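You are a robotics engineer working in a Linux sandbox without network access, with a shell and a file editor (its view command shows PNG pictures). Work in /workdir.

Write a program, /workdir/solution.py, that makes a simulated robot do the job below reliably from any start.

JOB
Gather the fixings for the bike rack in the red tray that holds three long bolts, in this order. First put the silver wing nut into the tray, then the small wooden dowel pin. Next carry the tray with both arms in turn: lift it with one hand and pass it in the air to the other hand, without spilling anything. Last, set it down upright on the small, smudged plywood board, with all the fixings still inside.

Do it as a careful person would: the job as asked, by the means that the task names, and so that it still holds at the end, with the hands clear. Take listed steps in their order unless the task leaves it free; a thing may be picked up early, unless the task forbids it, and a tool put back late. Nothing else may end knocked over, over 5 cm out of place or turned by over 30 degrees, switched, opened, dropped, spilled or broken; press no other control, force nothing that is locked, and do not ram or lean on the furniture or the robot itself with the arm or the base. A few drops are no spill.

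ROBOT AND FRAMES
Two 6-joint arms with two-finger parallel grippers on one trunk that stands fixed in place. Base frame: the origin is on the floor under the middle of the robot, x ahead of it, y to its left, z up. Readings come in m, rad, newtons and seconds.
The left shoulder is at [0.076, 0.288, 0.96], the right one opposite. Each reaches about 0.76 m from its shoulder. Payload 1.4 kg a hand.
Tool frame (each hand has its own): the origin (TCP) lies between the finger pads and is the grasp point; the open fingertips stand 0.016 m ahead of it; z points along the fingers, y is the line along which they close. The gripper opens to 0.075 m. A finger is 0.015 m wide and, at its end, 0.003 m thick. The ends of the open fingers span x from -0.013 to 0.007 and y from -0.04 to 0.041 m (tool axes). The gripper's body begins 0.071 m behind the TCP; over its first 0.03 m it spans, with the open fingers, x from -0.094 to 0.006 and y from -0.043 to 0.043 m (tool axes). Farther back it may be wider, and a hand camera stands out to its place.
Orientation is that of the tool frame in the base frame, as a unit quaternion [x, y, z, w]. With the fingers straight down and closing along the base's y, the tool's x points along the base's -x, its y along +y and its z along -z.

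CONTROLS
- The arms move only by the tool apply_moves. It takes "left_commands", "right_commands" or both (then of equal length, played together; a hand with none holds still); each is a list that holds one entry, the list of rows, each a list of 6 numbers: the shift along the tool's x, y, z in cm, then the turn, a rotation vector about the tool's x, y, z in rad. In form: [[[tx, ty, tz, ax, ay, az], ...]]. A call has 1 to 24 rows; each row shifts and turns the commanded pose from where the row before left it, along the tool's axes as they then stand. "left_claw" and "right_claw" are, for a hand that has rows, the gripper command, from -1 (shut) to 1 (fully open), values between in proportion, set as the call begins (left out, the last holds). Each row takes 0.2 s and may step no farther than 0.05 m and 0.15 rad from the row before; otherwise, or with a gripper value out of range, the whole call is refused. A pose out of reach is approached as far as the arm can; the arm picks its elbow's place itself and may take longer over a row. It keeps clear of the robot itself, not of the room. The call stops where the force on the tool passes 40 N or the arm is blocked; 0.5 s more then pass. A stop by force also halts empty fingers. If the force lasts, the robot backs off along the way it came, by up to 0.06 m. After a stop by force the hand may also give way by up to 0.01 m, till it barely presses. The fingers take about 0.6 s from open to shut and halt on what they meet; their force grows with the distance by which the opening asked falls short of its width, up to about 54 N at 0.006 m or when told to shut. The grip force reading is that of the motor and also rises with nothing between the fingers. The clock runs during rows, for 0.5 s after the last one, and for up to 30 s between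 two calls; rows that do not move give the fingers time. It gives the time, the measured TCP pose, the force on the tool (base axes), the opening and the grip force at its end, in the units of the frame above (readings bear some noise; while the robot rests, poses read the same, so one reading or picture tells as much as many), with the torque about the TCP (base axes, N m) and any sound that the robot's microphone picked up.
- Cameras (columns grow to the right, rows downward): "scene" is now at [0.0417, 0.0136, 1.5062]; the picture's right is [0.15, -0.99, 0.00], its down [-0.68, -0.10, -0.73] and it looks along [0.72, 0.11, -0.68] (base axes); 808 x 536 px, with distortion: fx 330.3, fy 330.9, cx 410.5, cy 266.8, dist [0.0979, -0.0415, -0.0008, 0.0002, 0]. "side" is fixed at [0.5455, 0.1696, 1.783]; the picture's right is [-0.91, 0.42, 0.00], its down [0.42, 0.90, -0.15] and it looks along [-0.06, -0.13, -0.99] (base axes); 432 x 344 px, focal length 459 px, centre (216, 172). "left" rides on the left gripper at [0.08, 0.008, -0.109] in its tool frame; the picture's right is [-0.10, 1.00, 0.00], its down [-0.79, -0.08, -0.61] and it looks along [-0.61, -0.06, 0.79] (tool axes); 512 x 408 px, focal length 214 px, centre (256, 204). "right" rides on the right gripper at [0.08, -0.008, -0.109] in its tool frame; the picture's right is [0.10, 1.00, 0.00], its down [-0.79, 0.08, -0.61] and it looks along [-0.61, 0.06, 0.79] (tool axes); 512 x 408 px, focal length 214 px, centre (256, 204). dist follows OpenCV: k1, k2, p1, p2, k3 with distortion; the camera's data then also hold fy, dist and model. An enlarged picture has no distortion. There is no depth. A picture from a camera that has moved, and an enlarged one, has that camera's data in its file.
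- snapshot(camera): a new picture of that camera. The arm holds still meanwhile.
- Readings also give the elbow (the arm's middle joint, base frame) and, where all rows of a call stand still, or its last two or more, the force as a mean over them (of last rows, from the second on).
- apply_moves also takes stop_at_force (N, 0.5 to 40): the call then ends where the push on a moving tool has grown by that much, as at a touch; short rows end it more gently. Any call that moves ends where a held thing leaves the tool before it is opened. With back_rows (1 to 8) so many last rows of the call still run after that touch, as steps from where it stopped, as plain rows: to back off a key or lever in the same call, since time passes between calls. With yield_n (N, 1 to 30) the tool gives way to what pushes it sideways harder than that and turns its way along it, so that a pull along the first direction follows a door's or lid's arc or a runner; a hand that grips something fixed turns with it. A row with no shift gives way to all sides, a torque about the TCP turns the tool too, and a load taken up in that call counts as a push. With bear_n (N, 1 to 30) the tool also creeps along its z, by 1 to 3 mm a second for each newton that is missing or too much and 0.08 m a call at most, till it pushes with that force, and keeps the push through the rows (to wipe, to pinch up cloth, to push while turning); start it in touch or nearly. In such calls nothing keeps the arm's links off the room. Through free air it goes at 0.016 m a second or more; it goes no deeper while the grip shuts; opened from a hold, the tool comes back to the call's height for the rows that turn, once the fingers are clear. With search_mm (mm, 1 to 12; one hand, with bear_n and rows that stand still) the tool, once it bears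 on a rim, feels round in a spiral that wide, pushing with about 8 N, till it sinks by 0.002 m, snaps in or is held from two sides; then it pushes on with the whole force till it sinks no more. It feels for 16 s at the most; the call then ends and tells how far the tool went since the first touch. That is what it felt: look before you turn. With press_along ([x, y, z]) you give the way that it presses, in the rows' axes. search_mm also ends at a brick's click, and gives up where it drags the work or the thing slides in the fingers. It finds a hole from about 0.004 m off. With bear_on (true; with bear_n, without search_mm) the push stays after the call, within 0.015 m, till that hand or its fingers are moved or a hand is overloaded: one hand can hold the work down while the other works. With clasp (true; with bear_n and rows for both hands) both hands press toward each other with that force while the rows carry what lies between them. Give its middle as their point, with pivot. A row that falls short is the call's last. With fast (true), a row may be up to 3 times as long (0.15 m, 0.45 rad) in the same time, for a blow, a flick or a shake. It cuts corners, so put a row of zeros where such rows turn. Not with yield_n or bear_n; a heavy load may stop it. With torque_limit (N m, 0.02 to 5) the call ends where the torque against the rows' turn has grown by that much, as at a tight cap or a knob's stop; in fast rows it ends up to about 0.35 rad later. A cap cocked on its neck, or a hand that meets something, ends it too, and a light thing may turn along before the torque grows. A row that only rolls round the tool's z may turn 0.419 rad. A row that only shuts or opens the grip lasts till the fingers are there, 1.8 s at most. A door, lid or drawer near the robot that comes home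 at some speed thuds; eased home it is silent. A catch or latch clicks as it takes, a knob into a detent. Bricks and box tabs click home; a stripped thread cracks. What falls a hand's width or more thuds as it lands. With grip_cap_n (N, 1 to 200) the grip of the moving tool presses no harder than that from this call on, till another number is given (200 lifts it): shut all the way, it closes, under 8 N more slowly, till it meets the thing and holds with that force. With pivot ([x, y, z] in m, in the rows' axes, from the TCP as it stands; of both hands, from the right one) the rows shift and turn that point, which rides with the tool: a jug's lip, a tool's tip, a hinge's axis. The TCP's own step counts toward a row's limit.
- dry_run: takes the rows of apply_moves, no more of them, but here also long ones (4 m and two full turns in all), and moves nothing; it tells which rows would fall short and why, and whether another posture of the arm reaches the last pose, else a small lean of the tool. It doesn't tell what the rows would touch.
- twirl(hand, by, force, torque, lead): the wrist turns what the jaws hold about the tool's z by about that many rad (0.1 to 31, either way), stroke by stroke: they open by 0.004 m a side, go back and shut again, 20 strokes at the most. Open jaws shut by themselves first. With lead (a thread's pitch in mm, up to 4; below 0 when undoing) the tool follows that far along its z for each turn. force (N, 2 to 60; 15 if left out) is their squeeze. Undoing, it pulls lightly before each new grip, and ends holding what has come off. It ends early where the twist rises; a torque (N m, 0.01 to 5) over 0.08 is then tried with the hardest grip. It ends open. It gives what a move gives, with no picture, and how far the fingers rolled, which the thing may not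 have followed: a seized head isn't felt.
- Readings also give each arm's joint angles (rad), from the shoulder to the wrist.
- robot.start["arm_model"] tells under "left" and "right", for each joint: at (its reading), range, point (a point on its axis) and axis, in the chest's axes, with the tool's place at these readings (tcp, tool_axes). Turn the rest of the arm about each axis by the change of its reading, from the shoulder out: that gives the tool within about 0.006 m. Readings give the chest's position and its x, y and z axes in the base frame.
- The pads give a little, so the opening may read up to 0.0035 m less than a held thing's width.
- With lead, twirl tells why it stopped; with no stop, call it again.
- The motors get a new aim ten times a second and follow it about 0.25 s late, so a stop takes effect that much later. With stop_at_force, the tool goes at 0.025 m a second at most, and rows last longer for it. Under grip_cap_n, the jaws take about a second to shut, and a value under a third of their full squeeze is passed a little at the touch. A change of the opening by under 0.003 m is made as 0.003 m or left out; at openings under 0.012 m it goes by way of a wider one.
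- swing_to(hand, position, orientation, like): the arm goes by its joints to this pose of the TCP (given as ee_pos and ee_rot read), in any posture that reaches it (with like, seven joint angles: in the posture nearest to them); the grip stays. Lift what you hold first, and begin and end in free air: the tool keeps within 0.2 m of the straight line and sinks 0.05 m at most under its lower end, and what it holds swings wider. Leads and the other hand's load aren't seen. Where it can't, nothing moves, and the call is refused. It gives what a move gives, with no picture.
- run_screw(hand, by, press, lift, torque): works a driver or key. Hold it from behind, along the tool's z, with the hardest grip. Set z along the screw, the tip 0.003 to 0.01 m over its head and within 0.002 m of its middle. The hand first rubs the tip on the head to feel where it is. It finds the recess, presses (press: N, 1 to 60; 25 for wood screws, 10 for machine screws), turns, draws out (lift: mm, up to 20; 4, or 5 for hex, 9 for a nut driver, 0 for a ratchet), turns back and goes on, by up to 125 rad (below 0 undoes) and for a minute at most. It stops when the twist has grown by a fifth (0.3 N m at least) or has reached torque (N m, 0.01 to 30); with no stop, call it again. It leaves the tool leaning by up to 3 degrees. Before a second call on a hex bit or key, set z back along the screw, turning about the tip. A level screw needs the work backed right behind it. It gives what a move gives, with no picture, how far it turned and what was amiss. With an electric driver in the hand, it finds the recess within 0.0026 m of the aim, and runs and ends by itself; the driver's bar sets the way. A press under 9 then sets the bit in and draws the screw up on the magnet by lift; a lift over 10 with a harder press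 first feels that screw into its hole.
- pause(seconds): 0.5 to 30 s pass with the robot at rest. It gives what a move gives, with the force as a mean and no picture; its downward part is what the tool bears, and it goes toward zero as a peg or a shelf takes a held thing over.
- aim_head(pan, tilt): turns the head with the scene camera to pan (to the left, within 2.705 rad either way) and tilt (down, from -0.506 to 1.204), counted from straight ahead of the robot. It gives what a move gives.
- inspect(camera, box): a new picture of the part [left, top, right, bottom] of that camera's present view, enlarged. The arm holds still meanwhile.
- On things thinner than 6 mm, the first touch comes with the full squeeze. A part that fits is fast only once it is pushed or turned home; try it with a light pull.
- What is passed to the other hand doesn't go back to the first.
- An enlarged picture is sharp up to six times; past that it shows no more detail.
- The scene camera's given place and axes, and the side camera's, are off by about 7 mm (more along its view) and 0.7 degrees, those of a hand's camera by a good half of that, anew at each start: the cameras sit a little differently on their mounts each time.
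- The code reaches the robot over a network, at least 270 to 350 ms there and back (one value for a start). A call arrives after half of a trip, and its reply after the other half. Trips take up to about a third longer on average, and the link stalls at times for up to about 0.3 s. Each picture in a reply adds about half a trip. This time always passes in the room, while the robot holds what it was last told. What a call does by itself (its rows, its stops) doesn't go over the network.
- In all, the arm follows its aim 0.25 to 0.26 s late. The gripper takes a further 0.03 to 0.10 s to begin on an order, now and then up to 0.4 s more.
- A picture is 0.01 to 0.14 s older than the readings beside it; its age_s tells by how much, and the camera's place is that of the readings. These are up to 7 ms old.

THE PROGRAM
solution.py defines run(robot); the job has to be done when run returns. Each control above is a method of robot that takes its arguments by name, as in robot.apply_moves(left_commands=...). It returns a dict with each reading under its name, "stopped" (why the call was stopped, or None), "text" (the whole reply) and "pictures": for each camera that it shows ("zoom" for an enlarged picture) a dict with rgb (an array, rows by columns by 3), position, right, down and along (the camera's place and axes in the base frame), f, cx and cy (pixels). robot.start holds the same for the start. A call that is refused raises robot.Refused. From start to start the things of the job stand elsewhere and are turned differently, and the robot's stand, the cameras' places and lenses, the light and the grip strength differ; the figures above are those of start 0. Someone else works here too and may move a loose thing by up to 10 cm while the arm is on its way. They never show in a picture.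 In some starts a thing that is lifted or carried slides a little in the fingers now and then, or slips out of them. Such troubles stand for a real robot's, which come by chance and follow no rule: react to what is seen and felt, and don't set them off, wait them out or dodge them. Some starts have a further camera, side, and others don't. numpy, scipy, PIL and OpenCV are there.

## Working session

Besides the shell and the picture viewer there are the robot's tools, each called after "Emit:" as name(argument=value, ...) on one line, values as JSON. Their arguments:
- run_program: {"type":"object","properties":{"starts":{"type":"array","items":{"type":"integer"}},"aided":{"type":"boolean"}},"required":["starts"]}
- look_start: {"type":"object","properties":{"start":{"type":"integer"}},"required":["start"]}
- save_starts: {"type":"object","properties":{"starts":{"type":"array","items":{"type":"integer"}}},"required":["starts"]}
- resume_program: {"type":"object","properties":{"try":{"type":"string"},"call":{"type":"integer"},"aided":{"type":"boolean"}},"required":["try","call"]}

Start 0 reads:
time: 0.0
left_ee_pos: [0.2304, 0.1461, 1.0341]
left_ee_rot: [0.002, 1.0, -0.003, 0.0]
left_ft_force: [-0.2, 0.2, 0.3]
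left_wrist_torque: [0.0, -0.02, 0.02]
left_opening: 0.0749
left_finger_force: 0.0
left_joint angles: [0.62, -0.014, 0.0, 1.623, 1.531, 1.566, 0.616]
left_elbow: [0.073, 0.291, 1.224]
right_ee_pos: [0.268, -0.056, 0.9932]
right_ee_rot: [-0.001, 1.0, 0.0, 0.003]
right_ft_force: [0.6, -0.2, -0.4]
right_wrist_torque: [0.04, -0.01, -0.02]
right_opening: 0.0749
right_finger_force: 0.0
right_joint angles: [0.771, 0.304, 0.0, 1.421, 1.414, 1.576, 0.77]
right_elbow: [0.131, -0.2311, 1.212]
chest position: [0.0001, -0.0001, 0.9599]
chest axes: [[1.0, -0.0002, 0.0], [0.0002, 1.0, 0.0], [0.0, 0.0, 1.0]]
head pan, tilt: [0.154, 0.752]
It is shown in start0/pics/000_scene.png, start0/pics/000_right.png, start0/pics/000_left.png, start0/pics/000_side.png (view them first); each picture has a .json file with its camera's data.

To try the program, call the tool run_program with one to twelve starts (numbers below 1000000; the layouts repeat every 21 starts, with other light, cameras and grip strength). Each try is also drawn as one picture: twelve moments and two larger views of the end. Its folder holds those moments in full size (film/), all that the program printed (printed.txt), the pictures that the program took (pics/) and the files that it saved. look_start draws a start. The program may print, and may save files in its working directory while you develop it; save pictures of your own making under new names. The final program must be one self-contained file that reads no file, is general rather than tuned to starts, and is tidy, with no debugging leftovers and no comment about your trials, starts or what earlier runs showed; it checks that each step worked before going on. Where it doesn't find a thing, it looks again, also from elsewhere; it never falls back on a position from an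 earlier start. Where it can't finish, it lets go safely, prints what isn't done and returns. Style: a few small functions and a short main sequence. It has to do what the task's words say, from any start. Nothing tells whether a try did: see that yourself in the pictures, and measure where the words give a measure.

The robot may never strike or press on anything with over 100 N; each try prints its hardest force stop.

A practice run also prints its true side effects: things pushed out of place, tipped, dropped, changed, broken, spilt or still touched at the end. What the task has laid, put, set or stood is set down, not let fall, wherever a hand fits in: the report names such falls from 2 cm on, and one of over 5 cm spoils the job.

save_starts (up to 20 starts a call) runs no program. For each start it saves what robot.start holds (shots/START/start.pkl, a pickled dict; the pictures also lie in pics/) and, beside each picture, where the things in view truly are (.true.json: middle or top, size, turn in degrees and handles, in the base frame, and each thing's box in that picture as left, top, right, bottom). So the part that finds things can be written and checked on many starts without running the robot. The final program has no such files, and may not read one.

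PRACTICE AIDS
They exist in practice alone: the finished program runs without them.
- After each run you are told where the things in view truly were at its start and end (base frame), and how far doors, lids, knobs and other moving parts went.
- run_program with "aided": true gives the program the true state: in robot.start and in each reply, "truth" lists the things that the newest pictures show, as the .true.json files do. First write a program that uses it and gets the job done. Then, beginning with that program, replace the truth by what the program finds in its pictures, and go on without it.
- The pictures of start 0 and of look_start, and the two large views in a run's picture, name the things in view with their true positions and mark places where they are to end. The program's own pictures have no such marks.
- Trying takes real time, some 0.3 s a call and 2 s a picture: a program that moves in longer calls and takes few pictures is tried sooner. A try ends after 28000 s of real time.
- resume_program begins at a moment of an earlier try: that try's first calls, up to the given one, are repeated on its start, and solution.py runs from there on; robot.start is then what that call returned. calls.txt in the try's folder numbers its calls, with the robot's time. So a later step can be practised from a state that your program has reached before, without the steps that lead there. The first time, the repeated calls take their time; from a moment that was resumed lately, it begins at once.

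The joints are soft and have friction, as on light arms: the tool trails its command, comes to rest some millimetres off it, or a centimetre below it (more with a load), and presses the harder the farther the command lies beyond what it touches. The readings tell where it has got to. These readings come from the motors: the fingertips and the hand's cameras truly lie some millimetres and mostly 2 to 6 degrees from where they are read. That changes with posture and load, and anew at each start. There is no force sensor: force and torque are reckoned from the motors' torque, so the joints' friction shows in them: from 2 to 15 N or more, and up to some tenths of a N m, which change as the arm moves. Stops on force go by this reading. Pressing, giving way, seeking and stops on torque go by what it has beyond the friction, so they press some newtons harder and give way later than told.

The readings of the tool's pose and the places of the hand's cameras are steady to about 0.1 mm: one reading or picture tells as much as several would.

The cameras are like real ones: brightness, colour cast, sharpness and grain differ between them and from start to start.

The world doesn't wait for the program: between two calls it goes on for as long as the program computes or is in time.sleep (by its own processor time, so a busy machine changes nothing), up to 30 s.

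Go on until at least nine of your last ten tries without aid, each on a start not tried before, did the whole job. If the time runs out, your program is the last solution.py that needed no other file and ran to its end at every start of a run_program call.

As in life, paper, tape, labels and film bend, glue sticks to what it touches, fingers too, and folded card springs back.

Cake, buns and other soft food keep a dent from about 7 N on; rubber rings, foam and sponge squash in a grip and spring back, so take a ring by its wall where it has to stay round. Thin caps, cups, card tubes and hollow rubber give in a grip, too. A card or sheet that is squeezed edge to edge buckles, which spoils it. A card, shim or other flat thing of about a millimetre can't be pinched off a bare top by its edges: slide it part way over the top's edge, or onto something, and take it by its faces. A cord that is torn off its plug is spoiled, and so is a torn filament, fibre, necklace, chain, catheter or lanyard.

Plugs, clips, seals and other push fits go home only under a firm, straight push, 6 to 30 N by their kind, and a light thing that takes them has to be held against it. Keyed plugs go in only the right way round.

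```bash
cd /workdir; ls -laR . | head -50; cat start0/pics/*.json; nproc; python3 -c "import cv2, scipy, numpy; print(cv2.__version__, scipy.__version__, numpy.__version__)"
```

```text
.:
total 16
drwxr-xr-x  4 agent agent 4096 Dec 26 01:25 .
drwxr-xr-x 22 root  root  4096 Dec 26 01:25 ..
drwxr-xr-x  2 agent agent 4096 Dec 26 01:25 pics
drwxr-xr-x  3 agent agent 4096 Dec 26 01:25 start0

./pics:
total 8
drwxr-xr-x 2 agent agent 4096 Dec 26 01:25 .
drwxr-xr-x 4 agent agent 4096 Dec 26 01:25 ..

./start0:
total 12
drwxr-xr-x 3 agent agent 4096 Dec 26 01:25 .
drwxr-xr-x 4 agent agent 4096 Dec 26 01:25 ..
drwxr-xr-x 2 agent agent 4096 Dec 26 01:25 pics

./start0/pics:
total 1464
drwxr-xr-x 2 agent agent   4096 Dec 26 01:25 .
drwxr-xr-x 3 agent agent   4096 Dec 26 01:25 ..
-rw-r--r-- 1 agent agent    199 Jan  1  1970 000_left.json
-rw-r--r-- 1 agent agent 271924 Jan  1  1970 000_left.png
-rw-r--r-- 1 agent agent    196 Jan  1  1970 000_right.json
-rw-r--r-- 1 agent agent 283087 Jan  1  1970 000_right.png
-rw-r--r-- 1 agent agent    277 Jan  1  1970 000_scene.json
-rw-r--r-- 1 agent agent 683582 Jan  1  1970 000_scene.png
-rw-r--r-- 1 agent agent    195 Jan  1  1970 000_side.json
-rw-r--r-- 1 agent agent 226431 Jan  1  1970 000_side.png
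{"position": [0.1494, 0.1547, 1.1438], "right": [0.099, 0.9951, -0.0052], "down": [0.7877, -0.0752, 0.6115], "along": [0.6081, -0.0646, -0.7912], "f": 213.9, "cx": 256.0, "cy": 204.0, "age_s": 0.044}{"position": [0.1881, -0.0636, 1.1025], "right": [-0.0997, 0.995, -0.001], "down": [0.7837, 0.0792, 0.616], "along": [0.613, 0.0606, -0.7878], "f": 213.9, "cx": 256.0, "cy": 204.0, "age_s": 0.038}{"position": [0.0417, 0.0136, 1.5062], "right": [0.1533, -0.9882, 0.0], "down": [-0.6751, -0.1047, -0.7303], "along": [0.7217, 0.1119, -0.6831], "f": 330.3, "cx": 410.5, "cy": 266.8, "fy": 330.9, "dist": [0.0979, -0.0415, -0.0008, 0.0002, 0], "model": "radial", "age_s": 0.048}{"position": [0.5455, 0.1696, 1.783], "right": [-0.9054, 0.4245, 0.0], "down": [0.4198, 0.8954, -0.1483], "along": [-0.063, -0.1343, -0.9889], "f": 458.9, "cx": 216.0, "cy": 172.0, "age_s": 0.08}2
4.12.0 1.16.1 2.3.5
```

View /workdir/start0/pics/000_scene.png

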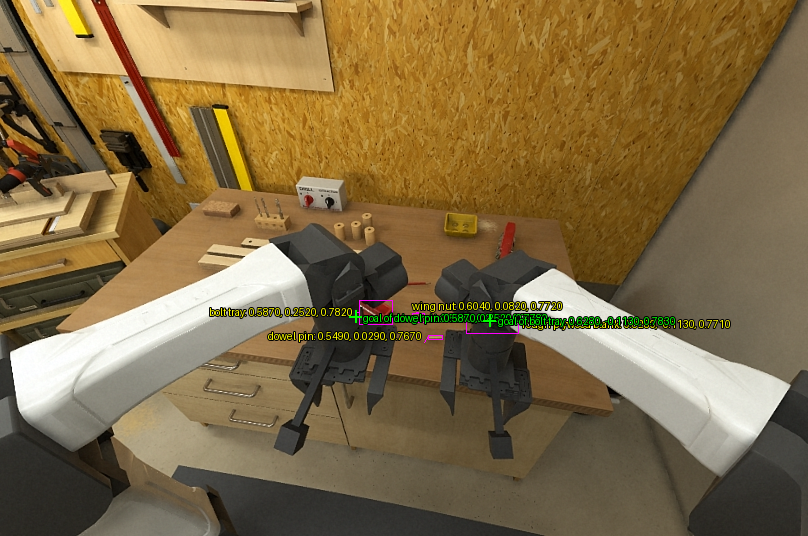

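View /workdir/start0/pics/000_right.png

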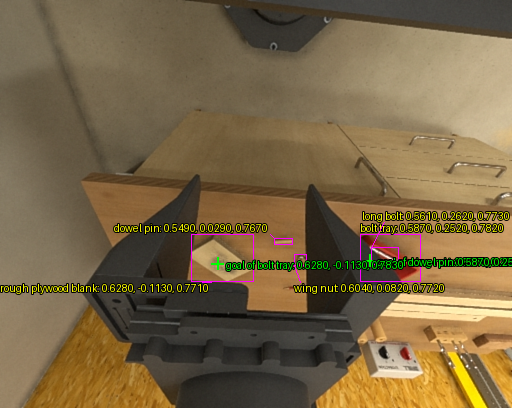

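View /workdir/start0/pics/000_left.png

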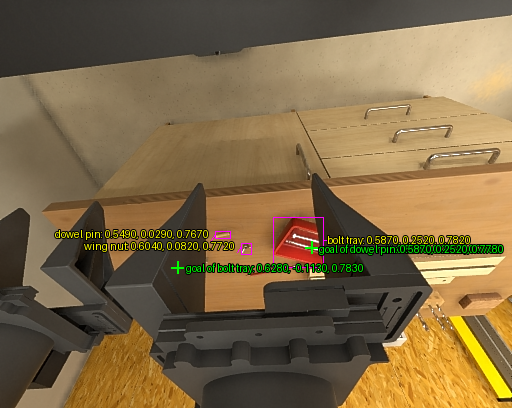

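View /workdir/start0/pics/000_side.png

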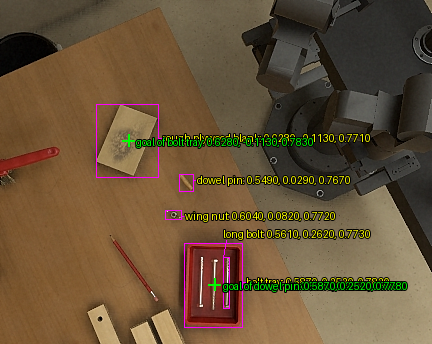

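Emit:
save_starts(starts=[0,1,2,3,4,5,6,7,8,9,10,11,12,13,14,15,16,17,18,19])

```text
shots/0: start.pkl, pics/000_scene.true.json, pics/000_right.true.json, pics/000_left.true.json, pics/000_side.true.json
shots/1: start.pkl, pics/000_scene.true.json, pics/000_right.true.json, pics/000_left.true.json, pics/000_side.true.json
shots/2: start.pkl, pics/000_scene.true.json, pics/000_right.true.json, pics/000_left.true.json, pics/000_side.true.json
shots/3: start.pkl, pics/000_scene.true.json, pics/000_right.true.json, pics/000_left.true.json, pics/000_side.true.json
shots/4: start.pkl, pics/000_scene.true.json, pics/000_right.true.json, pics/000_left.true.json, pics/000_side.true.json
shots/5: start.pkl, pics/000_scene.true.json, pics/000_right.true.json, pics/000_left.true.json, pics/000_side.true.json
shots/6: start.pkl, pics/000_scene.true.json, pics/000_right.true.json, pics/000_left.true.json, pics/000_side.true.json
shots/7: start.pkl, pics/000_scene.true.json, pics/000_right.true.json, pics/000_left.true.json, pics/000_side.true.json
shots/8: start.pkl, pics/000_scene.true.json, pics/000_right.true.json, pics/000_left.true.json, pics/000_side.true.json
shots/9: start.pkl, pics/000_scene.true.json, pics/000_right.true.json, pics/000_left.true.json, pics/000_side.true.json
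shots/10: start.pkl, pics/000_scene.true.json, pics/000_right.true.json, pics/000_left.true.json, pics/000_side.true.json
shots/11: start.pkl, pics/000_scene.true.json, pics/000_right.true.json, pics/000_left.true.json, pics/000_side.true.json
shots/12: start.pkl, pics/000_scene.true.json, pics/000_right.true.json, pics/000_left.true.json, pics/000_side.true.json
shots/13: start.pkl, pics/000_scene.true.json, pics/000_right.true.json, pics/000_left.true.json, pics/000_side.true.json
shots/14: start.pkl, pics/000_scene.true.json, pics/000_right.true.json, pics/000_left.true.json, pics/000_side.true.json
shots/15: start.pkl, pics/000_scene.true.json, pics/000_right.true.json, pics/000_left.true.json, pics/000_side.true.json
shots/16: start.pkl, pics/000_scene.true.json, pics/000_right.true.json, pics/000_left.true.json, pics/000_side.true.json
shots/17: start.pkl, pics/000_scene.true.json, pics/000_right.true.json, pics/000_left.true.json, pics/000_side.true.json
shots/18: start.pkl, pics/000_scene.true.json, pics/000_right.true.json, pics/000_left.true.json, pics/000_side.true.json
shots/19: start.pkl, pics/000_scene.true.json, pics/000_right.true.json, pics/000_left.true.json, pics/000_side.true.json
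```

```bash
cd /workdir; ls shots/0 shots/0/pics; cat shots/0/pics/000_side.true.json; echo; python3 -c "
import pickle
d=pickle.load(open('shots/0/start.pkl','rb'))
for k,v in d.items():
    if k=='pictures':
        for c,p in v.items(): print(c,{a:(b if a!='rgb' else b.shape) for a,b in p.items()})
    else: print(k,':',v)
"
```

```text
shots/0:
pics
start.pkl

shots/0/pics:
000_left.json
000_left.png
000_left.true.json
000_right.json
000_right.png
000_right.true.json
000_scene.json
000_scene.png
000_scene.true.json
000_side.json
000_side.png
000_side.true.json
{"time_s": 0.0, "things": [{"name": "wing nut", "centre": [0.604, 0.082, 0.772], "size": [0.038, 0.012, 0.019], "yaw": 129.0, "tilt": 0, "foot_top_z": [0.762, 0.781], "box": [165, 210, 181, 219]}, {"name": "bolt tray", "centre": [0.587, 0.252, 0.782], "size": [0.16, 0.11, 0.04], "yaw": -117.0, "tilt": 0, "foot_top_z": [0.762, 0.802], "box": [184, 243, 242, 327]}, {"name": "dowel pin", "centre": [0.549, 0.029, 0.767], "size": [0.04, 0.01, 0.01], "yaw": 102.0, "tilt": 0, "foot_top_z": [0.762, 0.772], "box": [179, 174, 193, 191]}, {"name": "rough plywood blank", "centre": [0.628, -0.113, 0.771], "size": [0.14, 0.09, 0.018], "yaw": -136.0, "tilt": 0, "foot_top_z": [0.762, 0.78], "box": [96, 104, 158, 177]}, {"name": "long bolt", "centre": [0.561, 0.262, 0.773], "size": [0.105, 0.015, 0.013], "yaw": -117.0, "tilt": 0, "foot_top_z": [0.766, 0.779], "box": [223, 257, 229, 308]}]}
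stopped : None
text : time: 0.0
left_ee_pos: [0.2304, 0.1461, 1.0341]
left_ee_rot: [0.002, 1.0, -0.003, 0.0]
left_ft_force: [-0.2, 0.2, 0.3]
left_wrist_torque: [0.0, -0.02, 0.02]
left_opening: 0.0749
left_finger_force: 0.0
left_joint angles: [0.62, -0.014, 0.0, 1.623, 1.531, 1.566, 0.616]
left_elbow: [0.073, 0.291, 1.224]
right_ee_pos: [0.268, -0.056, 0.9932]
right_ee_rot: [-0.001, 1.0, 0.0, 0.003]
right_ft_force: [0.6, -0.2, -0.4]
right_wrist_torque: [0.04, -0.01, -0.02]
right_opening: 0.0749
right_finger_force: 0.0
right_joint angles: [0.771, 0.304, 0.0, 1.421, 1.414, 1.576, 0.77]
right_elbow: [0.131, -0.2311, 1.212]
chest position: [0.0001, -0.0001, 0.9599]
chest axes: [[1.0, -0.0002, 0.0], [0.0002, 1.0, 0.0], [0.0, 0.0, 1.0]]
head pan, tilt: [0.154, 0.752]
time : 0.0
left_ee_pos : [0.2304, 0.1461, 1.0341]
left_ee_rot : [0.002, 1.0, -0.003, 0.0]
left_ft_force : [-0.2, 0.2, 0.3]
left_wrist_torque : [0.0, -0.02, 0.02]
left_opening : 0.0749
left_finger_force : 0.0
left_joint angles : [0.62, -0.014, 0.0, 1.623, 1.531, 1.566, 0.616]
left_elbow : [0.073, 0.291, 1.224]
right_ee_pos : [0.268, -0.056, 0.9932]
right_ee_rot : [-0.001, 1.0, 0.0, 0.003]
right_ft_force : [0.6, -0.2, -0.4]
right_wrist_torque : [0.04, -0.01, -0.02]
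right_opening : 0.0749
right_finger_force : 0.0
right_joint angles : [0.771, 0.304, 0.0, 1.421, 1.414, 1.576, 0.77]
right_elbow : [0.131, -0.2311, 1.212]
chest position : [0.0001, -0.0001, 0.9599]
chest axes : [[1.0, -0.0002, 0.0], [0.0002, 1.0, 0.0], [0.0, 0.0, 1.0]]
head pan, tilt : [0.154, 0.752]
scene {'position': array([0.0417, 0.0136, 1.5062]), 'right': array([ 0.1533, -0.9882,  0.    ]), 'down': array([-0.6751, -0.1047, -0.7303]), 'along': array([ 0.7217,  0.1119, -0.6831]), 'f': 330.3, 'cx': 410.5, 'cy': 266.8, 'fy': 330.9, 'dist': array([ 0.0979, -0.0415, -0.0008,  0.0002,  0.    ]), 'model': 'radial', 'age_s': 0.048, 'rgb': (536, 808, 3)}
right {'position': array([ 0.1881, -0.0636,  1.1025]), 'right': array([-0.0997,  0.995 , -0.001 ]), 'down': array([0.7837, 0.0792, 0.616 ]), 'along': array([ 0.613 ,  0.0606, -0.7878]), 'f': 213.9, 'cx': 256.0, 'cy': 204.0, 'age_s': 0.038, 'rgb': (408, 512, 3)}
left {'position': array([0.1494, 0.1547, 1.1438]), 'right': array([ 0.099 ,  0.9951, -0.0052]), 'down': array([ 0.7877, -0.0752,  0.6115]), 'along': array([ 0.6081, -0.0646, -0.7912]), 'f': 213.9, 'cx': 256.0, 'cy': 204.0, 'age_s': 0.044, 'rgb': (408, 512, 3)}
side {'position': array([0.5455, 0.1696, 1.783 ]), 'right': array([-0.9054,  0.4245,  0.    ]), 'down': array([ 0.4198,  0.8954, -0.1483]), 'along': array([-0.063 , -0.1343, -0.9889]), 'f': 458.9, 'cx': 216.0, 'cy': 172.0, 'age_s': 0.08, 'rgb': (344, 432, 3)}
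arm_model : {'left': {'at': [0.61959, -0.01466, 0.0, 1.62385, 1.52996, 1.56626, 0.61697], 'range': [[-2.58309, 3.01942], [-1.53589, 2.05949], [0.0, 0.0], [0.03491, 3.05433], [-1.53589, 1.53589], [0.03491, 3.10669], [-2.05949, 2.05949]], 'point': [[0.06, 0.3, -0.0409], [0.0763, 0.2884, 0.0], [0.0763, 0.2884, 0.0], [0.0731, 0.2906, 0.264], [0.2743, 0.1471, 0.3145], [0.3066, 0.1241, 0.2406], [0.2745, 0.1468, 0.2052]], 'axis': [[0.0, 0.0, -1.0], [0.5807, 0.8142, 0.0], [0.0, 0.0, 0.0], [0.5807, 0.8142, 0.0], [0.5807, 0.8142, 0.0], [0.8142, -0.5806, 0.0024], [0.0008, 0.0051, 1.0]], 'slides': [False, False, False, False, False, False, False], 'tcp': [0.2304, 0.1463, 0.0742], 'tool_axes': [[-1.0, 0.0026, 0.0007], [0.0026, 1.0, -0.0051], [-0.0008, -0.0051, -1.0]]}, 'right': {'at': [0.77178, 0.30316, 0.0, 1.42122, 1.41372, 1.57533, 0.77004], 'range': [[-2.58309, 3.01942], [-1.53589, 2.05949], [0.0, 0.0], [0.03491, 3.05433], [-1.53589, 1.53589], [0.03491, 3.10669], [-2.05949, 2.05949]], 'point': [[0.06, -0.3, -0.0409], [0.0743, -0.286, 0.0], [0.0743, -0.286, 0.0], [0.1308, -0.2311, 0.252], [0.3109, -0.0558, 0.2738], [0.3394, -0.0281, 0.1999], [0.3113, -0.0557, 0.1645]], 'axis': [[0.0, 0.0, 1.0], [-0.6974, 0.7167, 0.0], [0.0, 0.0, 0.0], [-0.6974, 0.7167, 0.0], [-0.6974, 0.7167, 0.0], [-0.7167, -0.6974, -0.0035], [0.0056, -0.0008, -1.0]], 'slides': [False, False, False, False, False, False, False], 'tcp': [0.268, -0.0559, 0.0333], 'tool_axes': [[-1.0, -0.0017, -0.0056], [-0.0017, 1.0, -0.0008], [0.0056, -0.0008, -1.0]]}}
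```

Emit:
save_starts(starts=[20,21,22,23,24,25,26,27,28,29,30,31,32,33,34,35,36,37,38,39])

```text
shots/20: start.pkl, pics/000_scene.true.json, pics/000_right.true.json, pics/000_left.true.json, pics/000_side.true.json
shots/21: start.pkl, pics/000_scene.true.json, pics/000_right.true.json, pics/000_left.true.json, pics/000_side.true.json
shots/22: start.pkl, pics/000_scene.true.json, pics/000_right.true.json, pics/000_left.true.json, pics/000_side.true.json
shots/23: start.pkl, pics/000_scene.true.json, pics/000_right.true.json, pics/000_left.true.json, pics/000_side.true.json
shots/24: start.pkl, pics/000_scene.true.json, pics/000_right.true.json, pics/000_left.true.json, pics/000_side.true.json
shots/25: start.pkl, pics/000_scene.true.json, pics/000_right.true.json, pics/000_left.true.json, pics/000_side.true.json
shots/26: start.pkl, pics/000_scene.true.json, pics/000_right.true.json, pics/000_left.true.json, pics/000_side.true.json
shots/27: start.pkl, pics/000_scene.true.json, pics/000_right.true.json, pics/000_left.true.json, pics/000_side.true.json
shots/28: start.pkl, pics/000_scene.true.json, pics/000_right.true.json, pics/000_left.true.json, pics/000_side.true.json
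shots/29: start.pkl, pics/000_scene.true.json, pics/000_right.true.json, pics/000_left.true.json, pics/000_side.true.json
shots/30: start.pkl, pics/000_scene.true.json, pics/000_right.true.json, pics/000_left.true.json, pics/000_side.true.json
shots/31: start.pkl, pics/000_scene.true.json, pics/000_right.true.json, pics/000_left.true.json, pics/000_side.true.json
shots/32: start.pkl, pics/000_scene.true.json, pics/000_right.true.json, pics/000_left.true.json, pics/000_side.true.json
shots/33: start.pkl, pics/000_scene.true.json, pics/000_right.true.json, pics/000_left.true.json, pics/000_side.true.json
shots/34: start.pkl, pics/000_scene.true.json, pics/000_right.true.json, pics/000_left.true.json, pics/000_side.true.json
shots/35: start.pkl, pics/000_scene.true.json, pics/000_right.true.json, pics/000_left.true.json, pics/000_side.true.json
shots/36: start.pkl, pics/000_scene.true.json, pics/000_right.true.json, pics/000_left.true.json, pics/000_side.true.json
shots/37: start.pkl, pics/000_scene.true.json, pics/000_right.true.json, pics/000_left.true.json, pics/000_side.true.json
shots/38: start.pkl, pics/000_scene.true.json, pics/000_right.true.json, pics/000_left.true.json, pics/000_side.true.json
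shots/39: start.pkl, pics/000_scene.true.json, pics/000_right.true.json, pics/000_left.true.json, pics/000_side.true.json
```

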